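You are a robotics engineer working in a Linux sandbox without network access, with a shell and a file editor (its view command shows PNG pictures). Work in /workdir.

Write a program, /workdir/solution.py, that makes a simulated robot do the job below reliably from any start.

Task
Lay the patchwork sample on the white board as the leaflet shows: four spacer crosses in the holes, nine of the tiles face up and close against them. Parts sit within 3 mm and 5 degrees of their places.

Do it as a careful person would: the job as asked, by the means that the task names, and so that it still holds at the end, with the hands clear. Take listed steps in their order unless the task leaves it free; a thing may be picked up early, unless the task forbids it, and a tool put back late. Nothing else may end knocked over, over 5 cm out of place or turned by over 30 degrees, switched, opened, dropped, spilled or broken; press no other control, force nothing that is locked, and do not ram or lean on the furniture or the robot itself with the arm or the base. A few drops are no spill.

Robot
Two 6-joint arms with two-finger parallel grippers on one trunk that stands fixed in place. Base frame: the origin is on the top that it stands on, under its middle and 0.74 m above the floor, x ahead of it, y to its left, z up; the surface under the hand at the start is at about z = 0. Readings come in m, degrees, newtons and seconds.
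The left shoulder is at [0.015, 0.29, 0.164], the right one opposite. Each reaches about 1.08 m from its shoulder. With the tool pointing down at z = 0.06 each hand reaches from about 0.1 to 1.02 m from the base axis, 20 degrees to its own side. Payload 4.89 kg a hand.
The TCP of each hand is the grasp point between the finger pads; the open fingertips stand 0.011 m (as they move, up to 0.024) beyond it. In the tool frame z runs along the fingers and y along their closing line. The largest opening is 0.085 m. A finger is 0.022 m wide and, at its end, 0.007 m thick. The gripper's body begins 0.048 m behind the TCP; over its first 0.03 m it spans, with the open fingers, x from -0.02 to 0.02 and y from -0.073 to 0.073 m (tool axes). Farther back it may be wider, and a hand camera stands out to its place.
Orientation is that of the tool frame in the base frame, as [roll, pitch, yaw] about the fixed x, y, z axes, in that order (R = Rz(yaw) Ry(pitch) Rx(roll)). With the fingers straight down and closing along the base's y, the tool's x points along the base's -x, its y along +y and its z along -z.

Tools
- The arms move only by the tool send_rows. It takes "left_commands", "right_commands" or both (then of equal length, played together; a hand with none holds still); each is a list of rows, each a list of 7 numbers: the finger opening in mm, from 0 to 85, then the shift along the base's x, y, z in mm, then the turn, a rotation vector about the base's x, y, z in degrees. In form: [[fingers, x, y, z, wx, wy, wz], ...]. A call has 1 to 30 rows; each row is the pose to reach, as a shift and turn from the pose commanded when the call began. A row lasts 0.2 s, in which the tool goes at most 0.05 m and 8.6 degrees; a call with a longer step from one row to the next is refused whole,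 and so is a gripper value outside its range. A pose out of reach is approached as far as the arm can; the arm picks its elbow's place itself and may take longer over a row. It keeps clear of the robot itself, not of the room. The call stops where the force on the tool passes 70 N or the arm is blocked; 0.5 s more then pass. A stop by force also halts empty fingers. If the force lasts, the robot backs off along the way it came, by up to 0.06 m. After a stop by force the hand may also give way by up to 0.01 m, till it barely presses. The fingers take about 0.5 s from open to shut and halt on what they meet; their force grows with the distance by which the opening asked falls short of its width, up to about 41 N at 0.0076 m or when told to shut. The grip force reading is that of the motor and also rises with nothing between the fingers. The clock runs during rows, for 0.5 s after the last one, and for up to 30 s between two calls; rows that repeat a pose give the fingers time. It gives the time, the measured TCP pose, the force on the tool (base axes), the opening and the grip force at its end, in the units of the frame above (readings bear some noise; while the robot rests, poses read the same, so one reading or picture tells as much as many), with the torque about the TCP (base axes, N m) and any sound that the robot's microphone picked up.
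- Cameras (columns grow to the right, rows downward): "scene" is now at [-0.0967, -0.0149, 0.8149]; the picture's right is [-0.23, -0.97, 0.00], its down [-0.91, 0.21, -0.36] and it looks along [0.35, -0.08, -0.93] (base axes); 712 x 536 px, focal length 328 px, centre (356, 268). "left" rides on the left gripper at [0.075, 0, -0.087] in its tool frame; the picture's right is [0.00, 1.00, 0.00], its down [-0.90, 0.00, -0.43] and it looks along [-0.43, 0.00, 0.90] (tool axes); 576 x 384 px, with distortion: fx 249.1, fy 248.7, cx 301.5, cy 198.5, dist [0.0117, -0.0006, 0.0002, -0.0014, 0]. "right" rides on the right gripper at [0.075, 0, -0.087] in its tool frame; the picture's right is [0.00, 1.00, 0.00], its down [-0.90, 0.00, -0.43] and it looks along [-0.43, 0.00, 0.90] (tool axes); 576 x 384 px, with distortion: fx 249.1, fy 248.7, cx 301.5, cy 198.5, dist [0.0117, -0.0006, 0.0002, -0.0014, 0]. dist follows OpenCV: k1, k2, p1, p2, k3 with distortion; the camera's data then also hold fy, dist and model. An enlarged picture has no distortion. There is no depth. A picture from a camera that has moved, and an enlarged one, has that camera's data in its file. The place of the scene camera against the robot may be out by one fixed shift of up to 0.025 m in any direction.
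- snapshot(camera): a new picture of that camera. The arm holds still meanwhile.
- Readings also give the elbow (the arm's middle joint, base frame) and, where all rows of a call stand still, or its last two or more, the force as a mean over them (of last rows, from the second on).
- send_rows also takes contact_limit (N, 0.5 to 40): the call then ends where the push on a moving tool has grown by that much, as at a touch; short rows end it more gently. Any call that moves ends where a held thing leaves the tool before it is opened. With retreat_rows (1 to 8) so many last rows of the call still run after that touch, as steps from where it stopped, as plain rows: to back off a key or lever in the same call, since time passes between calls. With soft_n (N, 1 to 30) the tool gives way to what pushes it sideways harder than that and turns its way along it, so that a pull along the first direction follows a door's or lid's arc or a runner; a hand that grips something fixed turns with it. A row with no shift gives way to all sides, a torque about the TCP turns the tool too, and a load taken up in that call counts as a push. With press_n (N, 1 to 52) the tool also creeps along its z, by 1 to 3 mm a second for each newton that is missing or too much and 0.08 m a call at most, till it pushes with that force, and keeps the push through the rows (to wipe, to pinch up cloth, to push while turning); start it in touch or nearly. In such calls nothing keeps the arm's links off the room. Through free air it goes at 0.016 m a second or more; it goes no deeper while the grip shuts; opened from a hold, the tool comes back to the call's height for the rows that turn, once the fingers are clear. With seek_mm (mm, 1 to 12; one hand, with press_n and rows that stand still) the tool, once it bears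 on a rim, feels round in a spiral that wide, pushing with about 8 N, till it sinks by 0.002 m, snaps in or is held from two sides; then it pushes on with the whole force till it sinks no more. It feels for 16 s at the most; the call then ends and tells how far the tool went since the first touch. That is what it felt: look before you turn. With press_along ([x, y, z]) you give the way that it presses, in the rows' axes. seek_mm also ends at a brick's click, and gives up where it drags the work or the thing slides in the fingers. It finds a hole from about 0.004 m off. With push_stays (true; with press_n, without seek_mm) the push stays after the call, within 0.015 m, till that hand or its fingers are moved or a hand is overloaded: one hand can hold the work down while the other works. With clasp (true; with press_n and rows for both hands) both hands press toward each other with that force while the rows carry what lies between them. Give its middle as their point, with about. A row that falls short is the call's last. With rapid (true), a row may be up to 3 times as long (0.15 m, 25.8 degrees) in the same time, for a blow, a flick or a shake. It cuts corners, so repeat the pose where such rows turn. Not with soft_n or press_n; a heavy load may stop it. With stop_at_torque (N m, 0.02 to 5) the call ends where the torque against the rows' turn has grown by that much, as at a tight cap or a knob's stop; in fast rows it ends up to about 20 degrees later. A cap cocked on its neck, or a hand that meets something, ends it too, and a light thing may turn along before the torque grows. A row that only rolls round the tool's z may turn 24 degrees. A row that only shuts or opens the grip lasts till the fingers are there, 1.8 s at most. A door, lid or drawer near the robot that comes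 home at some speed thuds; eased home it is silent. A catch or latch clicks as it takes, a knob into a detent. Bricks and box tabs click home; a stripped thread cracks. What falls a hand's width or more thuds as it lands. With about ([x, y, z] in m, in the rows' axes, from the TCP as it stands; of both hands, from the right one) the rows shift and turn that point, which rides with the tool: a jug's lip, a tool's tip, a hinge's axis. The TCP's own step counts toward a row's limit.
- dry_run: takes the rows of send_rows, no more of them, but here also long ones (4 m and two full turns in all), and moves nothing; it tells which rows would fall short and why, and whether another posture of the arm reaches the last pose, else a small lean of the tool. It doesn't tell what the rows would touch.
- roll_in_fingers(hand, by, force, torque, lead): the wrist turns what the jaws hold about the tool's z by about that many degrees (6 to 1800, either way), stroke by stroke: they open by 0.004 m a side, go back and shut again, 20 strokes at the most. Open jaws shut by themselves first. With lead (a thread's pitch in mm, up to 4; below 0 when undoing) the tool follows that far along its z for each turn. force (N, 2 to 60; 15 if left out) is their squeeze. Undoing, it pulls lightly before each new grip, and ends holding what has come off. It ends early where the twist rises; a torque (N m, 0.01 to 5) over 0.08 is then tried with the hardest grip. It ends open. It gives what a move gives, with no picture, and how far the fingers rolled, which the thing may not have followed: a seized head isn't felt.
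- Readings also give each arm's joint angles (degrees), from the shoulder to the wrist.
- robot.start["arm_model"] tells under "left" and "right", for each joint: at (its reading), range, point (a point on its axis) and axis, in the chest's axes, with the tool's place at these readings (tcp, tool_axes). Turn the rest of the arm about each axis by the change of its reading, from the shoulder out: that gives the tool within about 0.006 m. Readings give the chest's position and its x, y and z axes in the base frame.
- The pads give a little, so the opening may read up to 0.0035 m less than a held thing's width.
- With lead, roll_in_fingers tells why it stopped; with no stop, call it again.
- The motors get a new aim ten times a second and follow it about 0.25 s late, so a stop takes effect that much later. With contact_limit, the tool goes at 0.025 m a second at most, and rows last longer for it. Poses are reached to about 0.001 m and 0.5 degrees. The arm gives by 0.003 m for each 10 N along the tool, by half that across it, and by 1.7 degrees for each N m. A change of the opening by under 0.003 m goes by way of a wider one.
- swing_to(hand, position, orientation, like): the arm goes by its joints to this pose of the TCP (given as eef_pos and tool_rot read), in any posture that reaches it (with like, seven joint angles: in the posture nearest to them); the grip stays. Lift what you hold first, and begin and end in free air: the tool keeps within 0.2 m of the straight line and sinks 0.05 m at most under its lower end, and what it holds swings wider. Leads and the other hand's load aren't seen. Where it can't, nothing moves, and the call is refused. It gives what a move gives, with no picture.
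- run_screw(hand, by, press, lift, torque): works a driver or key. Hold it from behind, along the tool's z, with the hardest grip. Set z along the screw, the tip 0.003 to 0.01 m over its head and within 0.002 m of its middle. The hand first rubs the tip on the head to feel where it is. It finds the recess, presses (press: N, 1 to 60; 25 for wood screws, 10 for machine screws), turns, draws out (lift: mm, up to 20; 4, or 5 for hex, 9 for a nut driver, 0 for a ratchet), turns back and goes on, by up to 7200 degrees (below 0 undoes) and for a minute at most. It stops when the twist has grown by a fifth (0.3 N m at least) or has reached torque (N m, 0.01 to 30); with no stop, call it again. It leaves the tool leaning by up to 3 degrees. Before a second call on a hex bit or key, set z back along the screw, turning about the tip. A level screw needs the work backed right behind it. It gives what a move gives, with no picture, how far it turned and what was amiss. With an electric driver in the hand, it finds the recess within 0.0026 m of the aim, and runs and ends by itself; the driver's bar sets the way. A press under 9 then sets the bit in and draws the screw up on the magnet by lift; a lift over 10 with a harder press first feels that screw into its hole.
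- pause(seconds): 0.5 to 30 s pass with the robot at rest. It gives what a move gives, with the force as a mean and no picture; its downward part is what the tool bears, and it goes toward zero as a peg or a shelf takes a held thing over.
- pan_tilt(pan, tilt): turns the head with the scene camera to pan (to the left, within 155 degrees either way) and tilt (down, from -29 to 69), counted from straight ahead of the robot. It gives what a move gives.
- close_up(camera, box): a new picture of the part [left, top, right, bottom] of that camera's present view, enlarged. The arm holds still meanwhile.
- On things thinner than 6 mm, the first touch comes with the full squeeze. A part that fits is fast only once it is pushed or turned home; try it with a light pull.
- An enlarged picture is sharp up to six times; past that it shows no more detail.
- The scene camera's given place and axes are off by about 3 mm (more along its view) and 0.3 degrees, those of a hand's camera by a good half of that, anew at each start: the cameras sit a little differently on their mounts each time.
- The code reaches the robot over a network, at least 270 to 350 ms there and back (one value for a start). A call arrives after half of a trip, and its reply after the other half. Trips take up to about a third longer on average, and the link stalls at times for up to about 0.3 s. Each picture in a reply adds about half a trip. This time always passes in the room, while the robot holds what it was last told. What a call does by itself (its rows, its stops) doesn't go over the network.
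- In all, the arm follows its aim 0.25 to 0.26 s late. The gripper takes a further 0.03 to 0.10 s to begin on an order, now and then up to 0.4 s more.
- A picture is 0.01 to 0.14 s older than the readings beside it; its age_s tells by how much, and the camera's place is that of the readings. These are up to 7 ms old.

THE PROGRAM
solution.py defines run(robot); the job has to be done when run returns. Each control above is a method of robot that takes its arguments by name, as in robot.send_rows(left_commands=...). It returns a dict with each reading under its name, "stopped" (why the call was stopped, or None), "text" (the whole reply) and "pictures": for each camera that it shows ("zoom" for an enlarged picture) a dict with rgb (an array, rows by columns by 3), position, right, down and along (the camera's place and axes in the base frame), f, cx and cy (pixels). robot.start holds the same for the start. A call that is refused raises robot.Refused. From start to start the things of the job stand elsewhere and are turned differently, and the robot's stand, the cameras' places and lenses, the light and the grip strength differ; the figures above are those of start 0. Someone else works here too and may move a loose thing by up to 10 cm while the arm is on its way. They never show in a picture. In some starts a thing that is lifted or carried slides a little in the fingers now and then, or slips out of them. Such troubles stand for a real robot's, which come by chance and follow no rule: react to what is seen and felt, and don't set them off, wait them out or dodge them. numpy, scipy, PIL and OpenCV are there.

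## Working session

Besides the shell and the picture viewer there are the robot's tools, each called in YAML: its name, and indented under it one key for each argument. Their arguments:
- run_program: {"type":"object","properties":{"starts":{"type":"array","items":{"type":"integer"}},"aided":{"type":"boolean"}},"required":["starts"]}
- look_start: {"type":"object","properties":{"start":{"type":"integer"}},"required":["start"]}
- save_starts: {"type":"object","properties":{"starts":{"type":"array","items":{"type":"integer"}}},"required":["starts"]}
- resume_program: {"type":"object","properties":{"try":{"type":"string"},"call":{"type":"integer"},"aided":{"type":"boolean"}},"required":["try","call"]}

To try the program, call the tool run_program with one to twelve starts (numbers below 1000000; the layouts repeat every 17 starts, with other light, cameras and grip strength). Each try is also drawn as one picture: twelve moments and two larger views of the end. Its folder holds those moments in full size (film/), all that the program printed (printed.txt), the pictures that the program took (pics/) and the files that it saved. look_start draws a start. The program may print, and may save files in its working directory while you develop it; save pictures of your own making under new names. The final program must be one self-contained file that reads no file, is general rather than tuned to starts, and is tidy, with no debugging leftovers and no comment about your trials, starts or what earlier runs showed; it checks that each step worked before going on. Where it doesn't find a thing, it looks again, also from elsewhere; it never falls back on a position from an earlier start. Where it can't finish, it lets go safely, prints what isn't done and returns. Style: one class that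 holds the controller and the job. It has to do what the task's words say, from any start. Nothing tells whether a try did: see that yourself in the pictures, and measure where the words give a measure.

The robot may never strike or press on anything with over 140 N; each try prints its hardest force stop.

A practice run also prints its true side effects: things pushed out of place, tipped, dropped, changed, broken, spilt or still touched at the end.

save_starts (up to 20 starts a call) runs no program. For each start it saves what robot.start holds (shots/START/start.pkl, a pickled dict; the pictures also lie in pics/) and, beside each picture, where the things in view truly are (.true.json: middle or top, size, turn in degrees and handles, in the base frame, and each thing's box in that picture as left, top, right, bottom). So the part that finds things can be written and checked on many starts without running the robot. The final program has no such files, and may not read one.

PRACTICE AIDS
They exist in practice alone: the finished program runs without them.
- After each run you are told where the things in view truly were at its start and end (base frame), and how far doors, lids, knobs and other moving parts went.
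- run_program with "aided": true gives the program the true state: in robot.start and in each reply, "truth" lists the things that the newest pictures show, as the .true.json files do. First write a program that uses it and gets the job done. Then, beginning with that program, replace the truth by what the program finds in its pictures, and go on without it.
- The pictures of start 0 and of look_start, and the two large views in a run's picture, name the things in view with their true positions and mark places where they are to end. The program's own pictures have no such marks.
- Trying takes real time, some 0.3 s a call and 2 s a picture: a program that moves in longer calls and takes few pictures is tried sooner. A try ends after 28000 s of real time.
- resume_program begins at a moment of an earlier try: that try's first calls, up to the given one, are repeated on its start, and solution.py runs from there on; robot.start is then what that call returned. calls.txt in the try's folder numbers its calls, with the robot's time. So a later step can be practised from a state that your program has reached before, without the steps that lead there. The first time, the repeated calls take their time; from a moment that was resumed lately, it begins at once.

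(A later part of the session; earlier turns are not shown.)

```bash
cd /workdir && cat dev/p3_motion.py dev/p4_look.py
```

```text
# ---------------------------------------------------------------- the job

class Trouble(Exception):
    """A step did not work; the message tells what was seen or felt."""


class Patchwork:
    """The controller and the job."""

    def __init__(self, robot):
        self.robot = robot
        self.state = dict(robot.start)
        chest = np.array(self.state["chest position"])
        self.shoulder = {hand: chest + robot.start["arm_model"][hand]["point"][0] for hand in HANDS}
        self.aim = {hand: self.tool(hand) for hand in HANDS}
        self.opening = {hand: WIDE for hand in HANDS}
        self.mount = {hand: np.linalg.inv(self.tool(hand)) @ camera_pose(robot.start["pictures"][hand])
                      for hand in HANDS}
        self.gains = {camera: np.ones(3) for camera in (*HANDS, "scene")}
        self.scene_camera = None
        self.board = None
        self.signs = []  # the leaflet and the card: pose and size
        self.faces = {}  # the pattern that belongs in each slot
        self.tiles = {}  # where the tile for each slot was last seen
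        self.crosses = []
        self.bare = None  # where on TABLE nothing stands but known parts
        self.held = None  # the hand that holds a part, and the pose at which it took it

    # ------------------------------------------------------------ moving

    def tool(self, hand):
        turn = Rotation.from_euler("xyz", self.state[hand + "_tool_rot"], degrees=True)
        return frame(self.state[hand + "_eef_pos"], turn.as_rotvec())

    def joints(self, hand):
        return np.delete(self.state[hand + "_joint angles"], 2) * DEG

    def gap(self, hand):
        return self.state[hand + "_finger_gap"]

    def rows(self, hand, poses):
        aim = self.aim[hand]
        rows = [np.r_[self.opening[hand] * 1000, (pose - aim)[:3, 3] * 1000, turn_between(aim, pose) / DEG]
                for pose in poses]
        return {hand + "_commands": np.round(rows, 3).tolist()}

    def send(self, hand, poses, **options):
        """Plays the poses as rows; tells whether the last one was reached."""
        reply = self.robot.send_rows(**self.rows(hand, poses), **options)
        self.state.update(reply)
        tool = self.tool(hand)
        reached = (not reply["stopped"] and "press_n" not in options
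                   and distance(tool, poses[-1]) < 0.005 and angle(tool, poses[-1]) < 2 * DEG)
        self.aim[hand] = poses[-1] if reached else tool
        return reached

    def follow(self, hand, poses, step, **options):
        """Follows a dense path that begins at the present aim."""
        poses = spaced(np.array(poses), step, 7 * DEG)
        for first in range(0, len(poses), 20):
            part = poses[first:first + 20]
            if not self.send(hand, part + part[-1:], **options):
                return False
        return True

    def line(self, hand, goal, step=0.02, **options):
        start = self.aim[hand]
        count = 2 + int(4 * max(distance(start, goal) / step, angle(start, goal) / (7 * DEG)))
        return self.follow(hand, [blend(start, goal, share) for share in np.linspace(0, 1, count)], step, **options)

    def room(self, hand, joints, partner=None):
        """For each joint set, by how much the arm has more room than it needs."""
        other = partner_of(hand)
        partner = self.joints(other) if partner is None else partner
        trunk, forearm, wrist = arm_balls(self.shoulder[hand], joints, self.opening[hand])
        moving = np.concatenate([trunk[:, 6:], forearm, wrist], 1)
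        standing = np.concatenate(arm_balls(self.shoulder[other], partner[None], WIDE), 1)
        rooms = [room_between(trunk, wrist) - 0.037,
                 room_between(forearm, wrist[:, 11:]) - 0.020,
                 room_between(moving, MAST) - 0.010,
                 room_between(moving, standing) - 0.034,
                 0.68 - (np.abs(moving[..., 1]) + moving[..., 3]).max(1),
                 np.minimum(joints - JOINT_LOW, JOINT_HIGH - joints).min(1)]
        rooms += [room_to_sign(moving, pose, size) - 0.012 for pose, size in self.signs]
        return np.nan_to_num(np.min(rooms, 0), nan=-1.0)

    def route(self, hand, goal):
        """A free path of tool poses to a joint set: straight if possible, else by way of one stop."""
        shoulder, start = self.shoulder[hand], self.joints(hand)
        ends = np.array([start, goal])
        tools = tool_poses(shoulder, ends)
        needed = min(0.0, self.room(hand, ends).min()) - 0.003
        floor = tools[:, 2, 3].min() - 0.003
        places = np.array(list(itertools.product((0.2, 0.28, 0.36), np.arange(-0.42, 0.43, 0.07),
                                                 (floor + 0.01, 0.16, 0.25, 0.35, 0.45))))
        places = places[np.argsort(np.linalg.norm(places[:, None] - tools[:, :3, 3], axis=2).sum(1))]
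        stops = joints_for(shoulder, np.array([tool_down(place, 0) for place in places]))
        stops = [np.r_[stop[:5], roll] for stop in stops for roll in (ends[:, 5].mean(), *ends[:, 5])]
        stops = np.array(stops)[self.room(hand, np.array(stops)) > 0]
        for knots in itertools.chain([ends], ([start, stop, goal] for stop in stops)):
            legs = []
            for a, b in zip(knots, knots[1:]):
                for leg in (straight_joints(shoulder, a, b, 300), np.linspace(a, b, 300)):
                    if (self.room(hand, leg[::8]).min() > needed and np.abs(np.diff(leg, axis=0)).max() < 2 * DEG
                            and tool_poses(shoulder, leg)[:, 2, 3].min() > floor):
                        legs.append(leg)
                        break
                else:
                    break
            else:
                return tool_poses(shoulder, np.vstack(legs))
        raise Trouble(f"the {hand} arm finds no free way")

    def travel(self, hand, goal, step=0.04):
        """Goes to a tool pose or a joint set round whatever stands in the way."""
        if goal.ndim == 2:
            path = list(self.route(hand, joints_for(self.shoulder[hand], goal[None])[0])) + [goal]
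        else:
            path = self.route(hand, goal)
        if not self.follow(hand, path, step):
            raise Trouble(f"the {hand} arm did not get through: {self.state['stopped'] or 'it fell short'}")

    def park(self, hand, posture):
        if np.abs(self.joints(hand) - posture).max() > 3 * DEG:
            self.travel(hand, posture)

    def make_way(self, hand, posture=REST):
        """Parks the other arm, so that this one can work."""
        other = partner_of(hand)
        if self.tool(other)[2, 3] > 0.45 and np.abs(self.joints(other) - posture).max() > 3 * DEG:
            if self.room(other, np.linspace(self.joints(other), posture, 20)).min() < 0:
                self.park(hand, REST)
        self.park(other, posture)

    def set_opening(self, hand, opening, rows=3):
        if opening != self.opening[hand]:
            steps = np.linspace(self.opening[hand], opening, rows + 1)[1:].tolist() + [opening] * 3
            self.opening[hand] = opening
            commands = [[step * 1000, 0, 0, 0, 0, 0, 0] for step in steps]
            self.state.update(self.robot.send_rows(**{hand + "_commands": commands}))

    def settle(self, hand, goal, shift=0.0006, turn=0.5 * DEG):
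        """Comes to a pose precisely. The arm ignores tiny steps, so each trial begins with a hop."""
        for _ in range(8):
            tool = self.tool(hand)
            if distance(tool, goal) < shift and angle(tool, goal) < turn:
                return
            aim = frame(rotvec=0.8 * turn_between(tool, goal)) @ self.aim[hand]
            aim[:3, 3] = (self.aim[hand] + 0.8 * (goal - tool))[:3, 3]
            hop = moved(aim @ spun(1.5 * DEG * (angle(tool, goal) > turn)), UP * 0.003)
            self.send(hand, [hop, hop, aim, aim, aim])

    def creep(self, hand, direction, force, rows, **options):
        """Creeps on with a limited push; tells how far the tool went."""
        before = self.tool(hand)
        along = np.asarray(direction) / np.linalg.norm(direction)
        self.send(hand, [self.aim[hand]] * rows, press_n=force, press_along=along.tolist(), **options)
        return (self.tool(hand) - before)[:3, 3] @ along

    # ------------------------------------------------------------ looking

    def look(self, camera, points):
        """A view of the scene camera or a hand's camera, enlarged to these points."""
        if camera in HANDS:
            self.state.update(self.robot.pause(seconds=0.5))
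        pose = self.tool(camera) @ self.mount[camera] if camera in HANDS else self.scene_camera
        lens = self.robot.start["pictures"][camera]
        size = np.array(lens["rgb"].shape[1::-1], float)
        pixels = project(SimpleNamespace(pose=pose, f=lens["f"], centre=(lens["cx"], lens["cy"])), points)
        pixels = np.clip(pixels.reshape(-1, 2), 0, size)
        half = size / 2 * max((np.ptp(pixels, axis=0) / size).max(), 1 / 6)
        middle = np.clip((pixels.min(0) + pixels.max(0)) / 2, half, size - half)
        box = np.clip(np.r_[middle - half, middle + half], 0, np.tile(size, 2))
        picture = self.robot.close_up(camera=camera, box=box.tolist())["pictures"]["zoom"]
        return SimpleNamespace(rgb=np.float32(picture["rgb"] * self.gains[camera]), pose=pose, f=picture["f"],
                               centre=np.array([picture["cx"], picture["cy"]]) - 0.5)

    def look_round(self, camera, place, half):
        return self.look(camera, place + lattice(half, half, half))

    def read_signs(self):
        """Finds the board, the leaflet and the card, and takes the nine faces from the card."""
        self.robot.pan_tilt(pan=0, tilt=69)
        self.scene_camera = camera_pose(self.robot.snapshot(camera="scene")["pictures"]["scene"])
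        overview = self.look("scene", [(0.1, -0.55, 0), (0.1, 0.55, 0), (0.75, 0, 0.28)])
        board = find_board(overview, (0.33, 0), 0.25)[0]
        view = self.look_round("scene", board[:3, 3], 0.14)
        board, contrast = find_board(view, board[:2, 3], 0.02)
        if contrast < 3:
            raise Trouble("the board is not seen")
        self.balance("scene", view, board)
        self.board = raised(board, BOARD_Z)
        self.scene_camera = overview.pose = moved(self.scene_camera, UP * (BOARD_Z - board[2, 3]))
        leaflet, card = (find_sign(overview, outline)[0] for outline in (LEAFLET_OUTLINE, CARD_OUTLINE))
        view = self.look("scene", carried(card @ frame((CARD_MIDDLE, 0, 0)), lattice(0.12, 0.12, 0.12)))
        card, contrast = fit_outline(view, CARD_OUTLINE[1:], card[None], (0.003, 0.0004), [1, 1, 1, 8, 8, 8])
        if contrast < 3:
            raise Trouble("the card is not seen")
        self.signs = [(leaflet, LEAFLET), (card, CARD)]
        for slot in SLOTS:
            cell = card @ frame((CARD_MIDDLE + slot[0] * CARD_PITCH, slot[1] * CARD_PITCH, 0))
            self.faces[slot] = sample(view, view.rgb.mean(2), carried(cell, FACE * CARD_CELL / TILE))

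    def calibrate(self):
        """Looks at the holes from several sides to learn the hand cameras' mounts and the board's pose."""
        mounts, board, sightings = self.mount, self.board, []
        for hand in HANDS:
            self.make_way(hand)
            ahead = np.arctan2(*(board[:3, 3] - self.shoulder[hand])[1::-1])
            for aside, height, turn, lean in ((0, 0.11, 0, 0), (0, 0.05, -115, 0), (0.04, 0.11, 0, 0), (0, 0.04, 0, 0),
                                              (0, 0.05, 115, 0), (-0.04, 0.11, 0, 0), (0, 0.06, 0, -25)):
                self.travel(hand, tool_down(carried(board, (0, aside, height)), ahead + turn * DEG, lean * DEG))
                reach = 0.040 if height > 0.1 else 0.010
                view = self.look_round(hand, board[:3, 3], PITCH / 2 + HOLE + reach)
                sightings.append((hand, self.tool(hand), view, find_holes(view, board, reach)))
                self.mount, board, error = fit_mounts(mounts, board, sightings)
            self.balance(hand, view, board)
        if error > 0.0005:
            self.mount = mounts
            raise Trouble(f"the hand cameras' views of the holes disagree by {error * 1000:.1f} mm")
        change = board @ np.linalg.inv(self.board)
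        self.board, self.scene_camera = board, change @ self.scene_camera
        self.signs = [(change @ pose, size) for pose, size in self.signs]

    def balance(self, camera, view, board):
        """Sets a camera's colours so that the board looks white."""
        white = np.nanmedian(sample(view, view.rgb, carried(board, lattice(0.02, 0.02, 0.002))), (0, 1))
        self.gains[camera] = self.gains[camera] * white.mean() / white

    def survey(self):
        """Finds the parts and the bare table anew with the scene camera."""
        for hand in HANDS:
            self.park(hand, REST)
        view = self.look_round("scene", self.board[:3, 3], 0.11)
        handle = UP * (CROSS_TOP - 0.004) + lattice(0.002, 0.002, 0.001)
        self.crosses = [cross for cross in self.crosses if self.hole_of(cross)
                        and np.median(sample(view, redness(view.rgb), carried(cross.pose, handle))) > ORANGE]
        self.tiles = {}
        self.bare = np.zeros(TABLE.shape[:2], bool)
        for x, y in itertools.product((0.42, 0.08), (0, -0.39, 0.39)):
            middle = np.array([x, y, TILE_THICK])
            self.note_parts(self.look("scene", middle + lattice(0.21, 0.235, 0.005)), middle, 0.22)

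    def search(self, found):
        """Looks over the table with the hand cameras until a missing part is found."""
        for hand, (x, y, yaw) in itertools.product(HANDS, ((0.33, 0.1, 0), (0.33, 0.38, 30), (0.25, 0.2, 180),
                                                           (0.33, 0.45, 130), (0.25, -0.1, 180))):
            if found():
                return
            side = np.sign(self.shoulder[hand][1])
            self.make_way(hand)
            self.travel(hand, tool_down((x, side * y, 0.25), side * yaw * DEG))
            middle = raised(self.tool(hand), TILE_THICK) @ (-0.08, 0, 0, 1)
            self.note_parts(self.look_round(hand, middle[:3], 0.2), middle[:3], 0.2)

    def note_parts(self, view, middle, reach):
        """Adds the tiles and crosses in a view to the known ones."""
        for slot, (score, tile) in match_faces(view, self.faces, middle, reach).items():
            tile = self.tile_at(view, slot, tile) if score > 0.5 and slot not in self.tiles else None
            if tile is not None:
                self.tiles[slot] = new_tile(slot, tile)
                self.bare |= np.abs(carried(np.linalg.inv(tile), TABLE)[..., :2]).max(2) < TILE / 2 + 0.004
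        leaflet = project(view, carried(self.signs[0][0], LEAFLET_PRINT).reshape(-1, 3))
        for pixels in orange_outlines(view):
            whole = (pixels > 1).all() and (pixels < np.array(view.rgb.shape[1::-1]) - 2).all()
            if whole and hull_distance(leaflet, pixels).mean() > 0:
                cross, error = find_cross(view, pixels)
                if error < 0.0025 and all(apart(cross, known.pose) > 0.018 for known in self.crosses):
                    self.crosses.append(new_cross(cross))
        self.note_bare(view)

    def note_bare(self, view):
        """Marks where a view shows the table. Crosses count as table, since their shapes are known."""
        red = redness(cv2.GaussianBlur(view.rgb, (0, 0), 1.0))
        orange = smoothed(view, (red > ORANGE).astype(np.float32), self.board[:3, 3], 0.001) > 0.05
        free = ((red < GREEN) | orange).astype(np.float32)
        for z in (0, TILE_THICK - 0.001):
            self.bare |= sample(view, free, TABLE + UP * z) > 0.5

    def tile_at(self, view, slot, guess):
        """The pose of a tile near a guess, set down on the table or the board if it lies flat; else None."""
        tile, score = fit_face(view, self.faces[slot], guess)
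        if tile[2, 2] > np.cos(3 * DEG):
            on_board = np.abs(carried(np.linalg.inv(self.board), tile[:3, 3])[:2]).max() < BOARD_HALF
            z = TILE_THICK + BOARD_Z * on_board
            if abs(tile[2, 3] - z) < 0.001 + 0.012 * distance(tile, view.pose):
                level = frame(level_hit(view, project(view, tile[:3, 3]), z)) @ spun(heading(tile))
                tile, score = fit_face(view, self.faces[slot], level, level=True)
        return tile if score > 0.7 and tile[2, 2] > 0.7 and -0.01 < tile[2, 3] < 0.07 else None

    def cross_outline(self, hand, expected):
        """A view of a cross, and its outline as far as the fingers do not hide it."""
        middle = carried(expected, CROSS_MIDDLE)
        view = self.look(hand, middle + SIGNS * 0.026)
        outlines = orange_outlines(view)
        offsets = [np.linalg.norm(level_hit(view, pixels.mean(0), middle[2]) - middle) for pixels in outlines]
        if min(offsets, default=1) > 0.025:
            raise Trouble("the cross is not where it was")
        pixels = outlines[np.argmin(offsets)]
        for centre, half in finger_boxes(self.gap(hand)):
            finger = project(view, carried(self.tool(hand), centre + SIGNS * (half + 0.0008)))
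            pixels = pixels[hull_distance(finger, pixels) > 0]
        if len(pixels) < 30:
            raise Trouble("the cross is hidden")
        return view, pixels

    def see(self, hand, part):
        """Measures a resting part with the hand's camera, near the place where it was last seen."""
        if part.slot is None:
            view, pixels = self.cross_outline(hand, part.pose)
            cross, error = find_cross(view, pixels)
            if error > 0.0008:
                cross = fit_cross(view, pixels, cross, np.eye(4), [0.01, 0.01, 0.005, 0.3, 0.3, 0.3])[0]
            part.pose = nearest(quarter_turns(cross), part.pose)
        else:
            view = self.look_round(hand, part.pose[:3, 3], 0.055)
            guess = match_faces(view, {part.slot: self.faces[part.slot]}, part.pose[:3, 3], 0.02)[part.slot][1]
            tile = self.tile_at(view, part.slot, guess)
            if tile is None:
                raise Trouble(f"the {part.name} is not where it was")
            part.pose = nearest(self.alike(part.slot, tile), part.pose)
        self.note_bare(view)

    def see_held(self, hand, part, grip):
        """Measures anew how the tool stands in the frame of the part that it holds."""
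        self.check_hold(hand, part)
        expected = self.tool(hand) @ np.linalg.inv(grip)
        if part.slot is None:
            view, pixels = self.cross_outline(hand, expected)
            pose, error = fit_cross(view, pixels, expected, self.tool(hand), [0.003, 0.001, 0.002, 0.01, 0.2, 0.03])
            good = error < 0.0006
        else:
            view = self.look(hand, carried(expected, SIGNS * (0.036, 0.036, 0.008)))
            pose, score = fit_face(view, self.faces[part.slot], expected)
            good = score > 0.7
        if not good:
            raise Trouble(f"the {part.name} does not sit in the fingers as expected")
        return np.linalg.inv(pose) @ self.tool(hand)

    def alike(self, slot, tile):
        """The poses in which a tile looks the same as in this one."""
        face = texture(self.faces[slot], 3)
        return [pose for k, pose in enumerate(quarter_turns(tile)) if np.mean(face * np.rot90(face, k)) > 0.8]
```

```bash
cd /workdir && cat dev/p5_job.py; cat dev/x_trace.py dev/x_log.py dev/lib.py dev/build.sh
```

```text
    # ------------------------------------------------------------ planning

    def obstacles(self, part):
        """Points on everything that stands on the table, but this part."""
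        unknown = cv2.morphologyEx(np.uint8(~self.bare), cv2.MORPH_OPEN, np.ones((3, 3))) > 0
        points = [TABLE[unknown] + UP * BOARD_Z, carried(self.board, lattice(BOARD_HALF, BOARD_HALF, 0.003))]
        points += [carried(other.pose, other.points) for other in (*self.tiles.values(), *self.crosses)
                   if other is not part]
        return np.vstack([some.reshape(-1, 3) for some in points])

    def effort(self, hand, tools, support, park):
        """What it costs an arm to come down to each of these poses; infinite where it has no room."""
        shoulder = self.shoulder[hand]
        joints = joints_for(shoulder, tools)
        above = joints_for(shoulder, np.array([lifted(tool, support) for tool in tools]))
        room = np.minimum(self.room(hand, joints, park), self.room(hand, above, park))
        cost = (np.maximum(0.015 - room, 0) / 0.005 + 2 * np.linalg.norm(tools[:, :3, 3] - shoulder, axis=1)
                + 0.1 * np.abs(joints[:, 5] - self.joints(hand)[5]) + 0.7 * (self.tool(hand)[2, 3] > 0.45))
        return np.where(room > 0, cost, np.inf)

    def picks(self, part, pose):
        """The ways to take a part that lies at this pose, the easiest first."""
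        obstacles, support = self.obstacles(part), underside(part, pose)
        tools = np.array(list(part.grasps(pose)))
        arms = list(itertools.product(HANDS, PARKS))
        efforts = np.array([self.effort(hand, tools, support, park) + 2 * (park is not REST) for hand, park in arms])
        ways = []
        for tool, effort in zip(tools, efforts.T):
            if np.isinf(effort.min()):
                continue
            free = np.array([clearance(tool, opening, obstacles, support) for opening in part.openings])
            tight = np.maximum(0.003 - free, 0) * 1000 + (0, 1) + 20 * (free < 0.0005)
            for hand in HANDS:
                best = min((k for k, arm in enumerate(arms) if arm[0] == hand), key=effort.__getitem__)
                ways.append(SimpleNamespace(hand=hand, park=arms[best][1], tool=tool, free=free[tight.argmin()],
                                            opening=part.openings[tight.argmin()],
                                            cost=effort[best] + tight.min() + np.arccos(-tool[2, 2].clip(-1)) * 6))
        return sorted((way for way in ways if np.isfinite(way.cost)), key=lambda way: way.cost)

    def puts(self, part, hand, grip, goals, park):
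        """The goals at which this hand can put a part down and let go of it, the easiest first."""
        obstacles, tools = self.obstacles(part), np.array(goals) @ grip
        efforts = self.effort(hand, tools, BOARD_Z, park)
        for k in np.argsort(efforts):
            if np.isfinite(efforts[k]) and clearance(tools[k], part.openings[-1], obstacles, BOARD_Z) > 0.001:
                yield goals[k]

    def direct_way(self, part, pose):
        for way in self.picks(part, pose):
            for way.goal in self.puts(part, way.hand, np.linalg.inv(pose) @ way.tool, self.homes(part), way.park):
                return way
        return None

    def plan(self, part):
        """A way to the part's place or, where no grasp allows that, to a stop from which one does."""
        direct = self.direct_way(part, part.pose)
        if direct and direct.free > 0.0005:
            return direct
        for way in self.picks(part, part.pose)[:4]:
            stops = self.puts(part, way.hand, np.linalg.inv(part.pose) @ way.tool, self.stops(part), way.park)
            for way.goal in itertools.islice(stops, 30):
                onward = self.direct_way(part, way.goal)
                if onward and onward.free > 0.0005:
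                    return way
        if direct:
            return direct
        raise Trouble(f"no hand gets at the {part.name}")

    def homes(self, part):
        """The poses to which a part is brought. A corner tile stays out by a finger's thickness."""
        if part.slot is None:
            return [pose for corner in self.empty_holes()[:1]
                    for pose in quarter_turns(moved(hole_pose(self.board, corner), -UP * PEG))]
        outs = [(0.013, 0.001), (0.001, 0.013)] if part.slot in CORNERS else [(0.0003, 0.0003)]
        return [pose for out in outs for pose in
                self.alike(part.slot, slot_pose(self.board, part.slot) @ frame((*np.multiply(out, part.slot), 0)))]

    def stops(self, part):
        """Free poses near the corners of the board, where a part can be put down and taken anew."""
        if part.slot is None:
            middle = carried(part.pose, CROSS_MIDDLE)
            rest, turns = moved(part.pose, (-middle[0], -middle[1], -underside(part, part.pose))), 12
        else:
            rest, turns = frame(UP * TILE_THICK), 4
        obstacles = self.obstacles(part)
        high = carried(np.linalg.inv(self.board), obstacles[obstacles[:, 2] > BOARD_Z + 0.003])
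        return [self.board @ frame((*spot, 0)) @ spun(2 * np.pi * k / turns) @ rest
                for spot in np.multiply(CORNERS, 0.072) if not (np.abs(high[:, :2] - spot).max(1) < 0.03).any()
                for k in range(turns)]

    # ------------------------------------------------------------ handling

    def check_hold(self, hand, part):
        if not part.widths[0] < self.gap(hand) < part.widths[1]:
            raise Trouble(f"the fingers are {self.gap(hand) * 1000:.0f} mm apart and do not hold the {part.name}")

    def descend(self, hand, tool):
        if not (self.line(hand, raised(tool, self.aim[hand][2, 3])) and self.line(hand, tool, 0.005, contact_limit=5)):
            raise Trouble(f"the {hand} hand was stopped on its way down: {self.state['stopped'] or 'it fell short'}")

    def rise(self, hand, support):
        """Goes straight up from the support to the height for carrying."""
        if not self.line(hand, lifted(self.aim[hand], support), 0.012):
            raise Trouble(f"the {hand} hand was stopped on its way up: {self.state['stopped'] or 'it fell short'}")

    def approach(self, part):
        """Brings a hand over a part and measures it; gives the way to take it, or None if it may stay."""
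        for _ in range(4):
            way, before = self.plan(part), part.pose
            self.make_way(way.hand, way.park)
            self.set_opening(way.hand, way.opening)
            self.travel(way.hand, lifted(way.tool, underside(part, before)))
            self.see(way.hand, part)
            if self.nearly_home(part):
                return None
            if distance(before, part.pose) < 0.004 and angle(before, part.pose) < 5 * DEG and way.free > 0.0005:
                way.tool = part.pose @ np.linalg.inv(before) @ way.tool
                return way
        raise Trouble(f"there is no room for the fingers at the {part.name}")

    def bring(self, part):
        """Takes a part, carries it to the planned goal and looks how it came to lie."""
        way = self.approach(part)
        if way is None:
            return
        hand, support = way.hand, underside(part, part.pose)
        self.descend(hand, way.tool)
        self.settle(hand, way.tool)
        self.held = hand, part, self.tool(hand)
        self.set_opening(hand, part.squeeze, rows=6)
        self.check_hold(hand, part)
        grip = np.linalg.inv(part.pose) @ self.tool(hand)
        self.rise(hand, support)
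        self.check_hold(hand, part)
        self.travel(hand, lifted(way.goal @ grip, underside(part, way.goal)), 0.025)
        self.put(hand, part, grip, way.goal)
        self.set_opening(hand, part.openings[-1])
        self.held, part.pose = None, way.goal
        self.rise(hand, underside(part, way.goal))
        self.see(hand, part)

    def put(self, hand, part, grip, goal):
        """Lowers a held part into its goal, measuring it in the fingers just before."""
        first_touch = (BOARD_Z if part.slot is None else BOARD_Z - PEG + CROSS_TOP) - underside(part, goal)
        start = moved(goal, UP * (first_touch + 0.012))
        for _ in range(4):
            self.descend(hand, start @ grip)
            before, grip = grip, self.see_held(hand, part, grip)
            if clearance(goal @ grip, part.openings[-1], self.obstacles(part), BOARD_Z) < 0:
                raise Trouble(f"the {part.name} has slid too far in the fingers")
            if distance(before, grip) > 0.003 or angle(before, grip) > 4 * DEG:
                self.line(hand, start @ grip, 0.01)
                continue
            self.settle(hand, start @ grip, 0.0015, 0.35 * DEG)
            if self.lower(hand, part, grip, goal, first_touch):
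                return
            self.line(hand, moved(self.aim[hand], UP * (start @ grip - self.aim[hand])[2, 3]), 0.01)
        raise Trouble(f"the {part.name} does not go down into its place")

    def lower(self, hand, part, grip, goal, first_touch):
        """Creeps onto the vertical through the goal and down along it; tells whether the part got home."""
        def to_go():
            return (goal - self.tool(hand) @ np.linalg.inv(grip))[:3, 3]

        for _ in range(8):
            if -to_go()[2] < first_touch + 0.003:
                break
            self.creep(hand, (*to_go()[:2], -0.003), 3, 2)
        for force in (3, 6):
            for _ in range(10):
                if self.creep(hand, -UP, force, int(np.clip(-to_go()[2] * 1000, 3, 20))) < 0.001:
                    break
            self.check_hold(hand, part)
            if -to_go()[2] < 0.002:
                return True
        self.creep(hand, -UP, 8, 4, seek_mm=2)
        self.check_hold(hand, part)
        return -to_go()[2] < 0.002

    def push(self, part, axis):
        """Pushes a tile against the crosses along an axis of the board, with the edges of both fingers."""
        inward = -part.slot[axis] * self.board[:3, axis]
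        start = raised(part.pose, BOARD_Z + 0.003 + fingertip(PUSH_GAP))[:3, 3]
        start = start - inward * (TILE / 2 + FINGER_HALF + 0.006)
        tools = np.array([tool_down(start, np.arctan2(sign * inward[1], sign * inward[0])) for sign in (1, -1)])
        efforts = np.array([self.effort(hand, tools, BOARD_Z, REST) for hand in HANDS])
        which, turn = np.unravel_index(efforts.argmin(), efforts.shape)
        hand, tool = HANDS[which], tools[turn]
        if np.isinf(efforts.min()) or clearance(tool, PUSH_GAP, self.obstacles(part), BOARD_Z) < 0.001:
            raise Trouble(f"there is no room to push the {part.name}")
        self.make_way(hand)
        self.set_opening(hand, PUSH_GAP)
        self.travel(hand, lifted(tool, BOARD_Z))
        self.descend(hand, tool)
        self.settle(hand, tool)
        end = moved(tool, inward * (0.006 + self.misfit(part)[axis]))
        self.line(hand, moved(end, -inward * 0.003), 0.002, contact_limit=4)
        for _ in range(6):
            left = (end - self.tool(hand))[:3, 3] @ inward
            if left < 0 or (self.creep(hand, inward, 2, 3) < 0.0003 and left < 0.001):
                break
        self.line(hand, moved(self.aim[hand], -inward * 0.004))
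        self.rise(hand, BOARD_Z)
        part.pose = moved(part.pose, inward * self.misfit(part)[axis])
        self.set_opening(hand, part.openings[0])
        self.line(hand, moved(self.aim[hand], inward * (TILE / 2 + FINGER_HALF)))
        self.see(hand, part)

    def let_go(self):
        """Puts a held part back where it was taken and draws the hands up."""
        if self.held:
            (hand, part, tool), self.held = self.held, None
            if self.gap(hand) > 0.004 and distance(self.tool(hand), tool) > 0.003:
                with contextlib.suppress(Trouble, self.robot.Refused):
                    self.line(hand, raised(self.aim[hand], max(self.aim[hand][2, 3], 0.10)), 0.012)
                    self.travel(hand, lifted(tool, underside(part, part.pose)), 0.025)
                    self.descend(hand, tool)
            self.set_opening(hand, max(part.openings[-1], min(self.gap(hand) + 0.008, WIDE)))
        for hand in HANDS:
            if self.aim[hand][2, 3] < 0.11:
                self.line(hand, raised(self.aim[hand], 0.11), 0.012)

    # ------------------------------------------------------------ the steps

    def hole_of(self, cross):
        """The hole in which a cross sits squarely, or None."""
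        for corner in CORNERS:
            seat = moved(hole_pose(self.board, corner), -UP * PEG)
            if distance(seat, cross.pose) < 0.002 and angle(nearest(quarter_turns(cross.pose), seat), seat) < 4 * DEG:
                return corner
        return None

    def empty_holes(self):
        filled = [self.hole_of(cross) for cross in self.crosses]
        return [corner for corner in CORNERS if corner not in filled]

    def misfit(self, tile):
        """A tile's offset from its slot along the board's axes, outward if it has an outer side; then its turn."""
        slot = slot_pose(self.board, tile.slot)
        x, y, z = carried(np.linalg.inv(slot), tile.pose[:3, 3])
        offsets = [offset * side if side else abs(offset) for offset, side in zip((x, y, z), (*tile.slot, 0))]
        return np.array([*offsets, angle(nearest(self.alike(tile.slot, tile.pose), slot), slot)])

    def in_place(self, slot):
        if slot not in self.tiles:
            return False
        misfit = self.misfit(self.tiles[slot])
        return np.linalg.norm(misfit[:3]) < 0.002 and misfit[3] < 3 * DEG

    def nearly_home(self, part):
        """Whether a part is in its place, or lies so that pushing it inward takes it there."""
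        if part.slot is None:
            return self.hole_of(part) is not None
        *offsets, height, turn = self.misfit(part)
        low, high = sorted(offsets)
        limit = 0.015 if part.slot[np.argmax(offsets)] else 0.0015
        return height < 0.001 and turn < 5 * DEG and high < limit and (-0.0015 if high < 0.008 else -0.0002) < low < 0.003

    def set_cross(self):
        def loose():
            return [cross for cross in self.crosses if not self.hole_of(cross)]

        self.search(loose)
        if not loose():
            raise Trouble("no loose cross is seen")
        cross = min(loose(), key=lambda one: distance(one.pose, self.board) - 0.1 * (one.pose[2, 2] < 0.7))
        for _ in range(3):
            self.bring(cross)
            if self.nearly_home(cross):
                return
        raise Trouble("the cross does not sit squarely in its hole")

    def lay_tile(self, slot):
        self.search(lambda: slot in self.tiles)
        if slot not in self.tiles:
            raise Trouble(f"the {NAMES[slot]} tile is not seen")
        tile = self.tiles[slot]
        for _ in range(6):
            outward = self.misfit(tile)[:2] * np.abs(slot)
            if not self.nearly_home(tile):
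                self.bring(tile)
            elif outward.max() > 0.0008 or (slot != MIDDLE and not self.in_place(slot)):
                self.push(tile, np.argmax(outward + 0.01 * np.abs(slot)))
            else:
                break
        if not self.in_place(slot):
            raise Trouble(f"the {tile.name} does not lie in its place")

    def still_to_do(self):
        """The steps that are not done, in the leaflet's order."""
        steps = [(f"the {NAMES[corner]} cross", self.set_cross) for corner in self.empty_holes()]
        return steps + [(f"the {NAMES[slot]} tile", functools.partial(self.lay_tile, slot))
                        for slot in SLOTS if not self.in_place(slot)]

    def prepare(self):
        for hand in HANDS:
            self.line(hand, raised(self.aim[hand], max(self.aim[hand][2, 3], 0.40)), 0.04)
        for hand in HANDS:
            self.park(hand, REST)
        self.read_signs()
        self.calibrate()

    def work(self):
        """Works through the steps; after any trouble, and at the end, it looks over the whole table again."""
        failures, ready = collections.Counter(), False
        for _ in range(30):
            step = "the preparation"
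            try:
                if not ready:
                    self.prepare()
                    ready = True
                self.survey()
                if not self.still_to_do():
                    return
                while self.still_to_do():
                    step, action = self.still_to_do()[0]
                    action()
            except (Trouble, self.robot.Refused) as trouble:
                print(f"Trouble with {step}: {trouble}.")
                self.let_go()
                failures[step] += 1
                if failures[step] == 6:
                    break
        left = [step for step, _ in self.still_to_do()] if ready else ["the whole sample"]
        print("Not done:", ", ".join(left) or "the last check")


def run(robot):
    Patchwork(robot).work()

def mm(v): return np.round(np.asarray(v)*1000,1).tolist()
def rv(a,b): return np.round(turn_between(a,b)/DEG,1).tolist()
def wrap(name, after):
    f=getattr(Patchwork,name)
    def g(self,*a,**k):
        pre=SimpleNamespace(t=time.process_time(),poses=[x.pose.copy() for x in a if hasattr(x,'slot')])
        r=f(self,*a,**k); msg=after(self,r,pre,*a,**k)
        if msg: TR.append(f"{self.state['time_s']:6.1f} #{self.robot.n} {name} {msg}")
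        return r
    setattr(Patchwork,name,g)
TR=[]
_print=print
def print(*a): TR.append('!! '+' '.join(map(str,a))); _print(*a)
def tilt(p): return round(np.arccos(np.clip(abs(p[2,2]),0,1))/DEG,1)
wrap('calibrate',lambda s,r,p: f"board {mm(s.board[:2,3])} {heading(s.board)/DEG:.2f} gains {[g.round(2).tolist() for g in s.gains.values()]}")
wrap('survey',lambda s,r,p: f"tiles {len(s.tiles)} crosses {[(mm(carried(c.pose,CROSS_MIDDLE)),tilt(c.pose)) for c in s.crosses]} misfits {[(k,mm(s.misfit(t)[:3]),round(s.misfit(t)[3]/DEG,1)) for k,t in s.tiles.items() if s.misfit(t)[:3].max()<.02]} cpu {time.process_time()-p.t:.1f}".replace('np.float64',''))
wrap('plan',lambda s,w,p,part: f"{part.name} at {mm(part.pose[:3,3])} {w.hand} park {w.park[0]/DEG:.0f} lean {tilt(w.tool)} open {w.opening} free {w.free*1000:.1f} cost {w.cost:.1f} goal {mm(carried(np.linalg.inv(s.board),w.goal[:3,3]))} cpu {time.process_time()-p.t:.1f}")
wrap('see',lambda s,r,p,h,part: f"v{len(LOG)-1} {part.name} {mm(part.pose[:3,3])} tilt {tilt(part.pose)} change {mm((part.pose-p.poses[0])[:3,3])} {rv(p.poses[0],part.pose)}")
wrap('see_held',lambda s,r,p,h,part,g: f"v{len(LOG)-1} {mm((np.linalg.inv(r)-np.linalg.inv(g))[:3,3])} {rv(np.linalg.inv(g),np.linalg.inv(r))} gap {s.gap(h)}")
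wrap('settle',lambda s,r,p,h,goal,*a: f"{mm((s.tool(h)-goal)[:3,3])} {rv(goal,s.tool(h))}")
wrap('creep',lambda s,r,p,h,d,f,n,**k: f"F{f} n{n} {k or ''} went {r*1000:.1f} at {mm(s.tool(h)[:3,3])} force {s.state.get(h+'_mean force')} {s.state['stopped'] or ''}")
wrap('lower',lambda s,r,p,h,part,grip,goal,ft: f"{r} off {mm((s.tool(h)@np.linalg.inv(grip)-goal)[:3,3])} {rv(goal,s.tool(h)@np.linalg.inv(grip))}")
wrap('push',lambda s,r,p,part,axis: f"{part.name} axis {axis} -> {mm(s.misfit(part)[:3])} {s.misfit(part)[3]/DEG:.1f}")
wrap('send',lambda s,r,p,h,poses,**k: None if r or 'press_n' in k else f"NOT REACHED {h} {k} {s.state['stopped']} off {mm((s.tool(h)-poses[-1])[:3,3])} {rv(poses[-1],s.tool(h))} force {s.state[h+'_wrist_force']}")
class Counting:
    def __init__(s,r): s.r=r; s.n=0; s.start=r.start; s.Refused=r.Refused
    def __getattr__(s,k):
        def f(**a):
            s.n+=1; r=getattr(s.r,k)(**a)
            for l in r.get('text','').splitlines():
                if any(w in l.lower() for w in ('sound','thud','heard','click','crack')): TR.append(f'   #{s.n} TEXT {l}')
            return r
        return f
def run(robot):
    s=Patchwork(Counting(robot))
    try: s.work()
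    except Exception: print(traceback.format_exc())
    open('trace.txt','w').write('\n'.join(TR)+'\n')
    for p in (*s.tiles.values(),*s.crosses): p.grasps=None
    s.held=None
    dump(s)


import pickle, time, traceback
np.set_printoptions(precision=4, suppress=True, linewidth=170)
LOG = []
_look = Patchwork.look
def look(self, camera, points):
    v = _look(self, camera, points)
    LOG.append(dict(camera=camera, rgb=v.rgb.astype(np.uint8), pose=v.pose.copy(), f=v.f, centre=v.centre, t=self.state['time_s'],
                    tool=self.tool(camera) if camera in HANDS else None, gap=self.gap(camera) if camera in HANDS else None,
                    by=[f.name for f in traceback.extract_stack()[-5:-1]]))
    return v
Patchwork.look = look
def dump(s, **more):
    keep = {k: v for k, v in vars(s).items() if k not in ('robot', 'state')}
    pickle.dump(dict(views=LOG, job=keep, **more), open('log.pkl', 'wb'))
import glob,pickle,json,time,sys
open('/tmp/allparts.py','w').write(''.join(open(_f).read() for _f in sorted(glob.glob('/workdir/dev/p[0-9]*.py')))); exec(compile(open('/tmp/allparts.py').read(),'/tmp/allparts.py','exec'))
sys.path.insert(0,'/workdir/dev'); from sheet import sheet
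np.set_printoptions(precision=4,suppress=True,linewidth=170)
def mkview(p,fix=np.eye(4)):
    T=frame(p['position'],Rotation.from_matrix(np.array([p['right'],p['down'],p['along']]).T).as_rotvec())
    return SimpleNamespace(rgb=p['rgb'].astype(np.float32),pose=fix@T,f=p['f'],centre=np.array([p['cx'],p['cy']])-.5)
def bgr(v): return np.ascontiguousarray(np.nan_to_num(v.rgb if hasattr(v,'rgb') else v)[:,:,::-1].clip(0,255).astype(np.uint8))
def draw_outline(im,v,outline,pose,col=(0,0,255)):
    for x,y,a,b,_ in outline:
        P=project(v,carried(pose,[(x+a,y+b,0),(x+a,y-b,0),(x-a,y-b,0),(x-a,y+b,0)]))
        cv2.polylines(im,[np.round(P*16).astype(np.int32)],True,col,1,cv2.LINE_AA,4)
def truth(s):
    o={}
    for l in open('/workdir/view/all.txt'): pass
    return o
def load(f):
    L=pickle.load(open(f,'rb'))
    L['views']=[SimpleNamespace(**{**v,'rgb':v['rgb'].astype(np.float32)}) for v in L['views']]
    L['job']=SimpleNamespace(**L['job']); return L
def truth(s):
    import re
    t=open('/workdir/view/all.txt').read().split('--- ')[1+s%17]; o=[]
    for l in t.splitlines()[1:]:
        m=re.match(r'\s*(.*?) (\[.*?\]) (\[.*?\]) (\S+) (\S+)',l)
        if m: o.append((m[1],np.array(eval(m[2])),float(m[4]),float(m[5])))
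    return o
NAME={(1,1):'chequered',(1,0):'trellis',(1,-1):'petal',(0,1):'wheel',(0,0):'daisy',(0,-1):'diamond',(-1,1):'square',(-1,0):'star',(-1,-1):'lattice'}
#!/bin/bash
# usage: build.sh [suffix files...]
cd /workdir; cat dev/p[0-9]*.py "$@" > solution.py; python3 -m py_compile solution.py && wc -l solution.py
```

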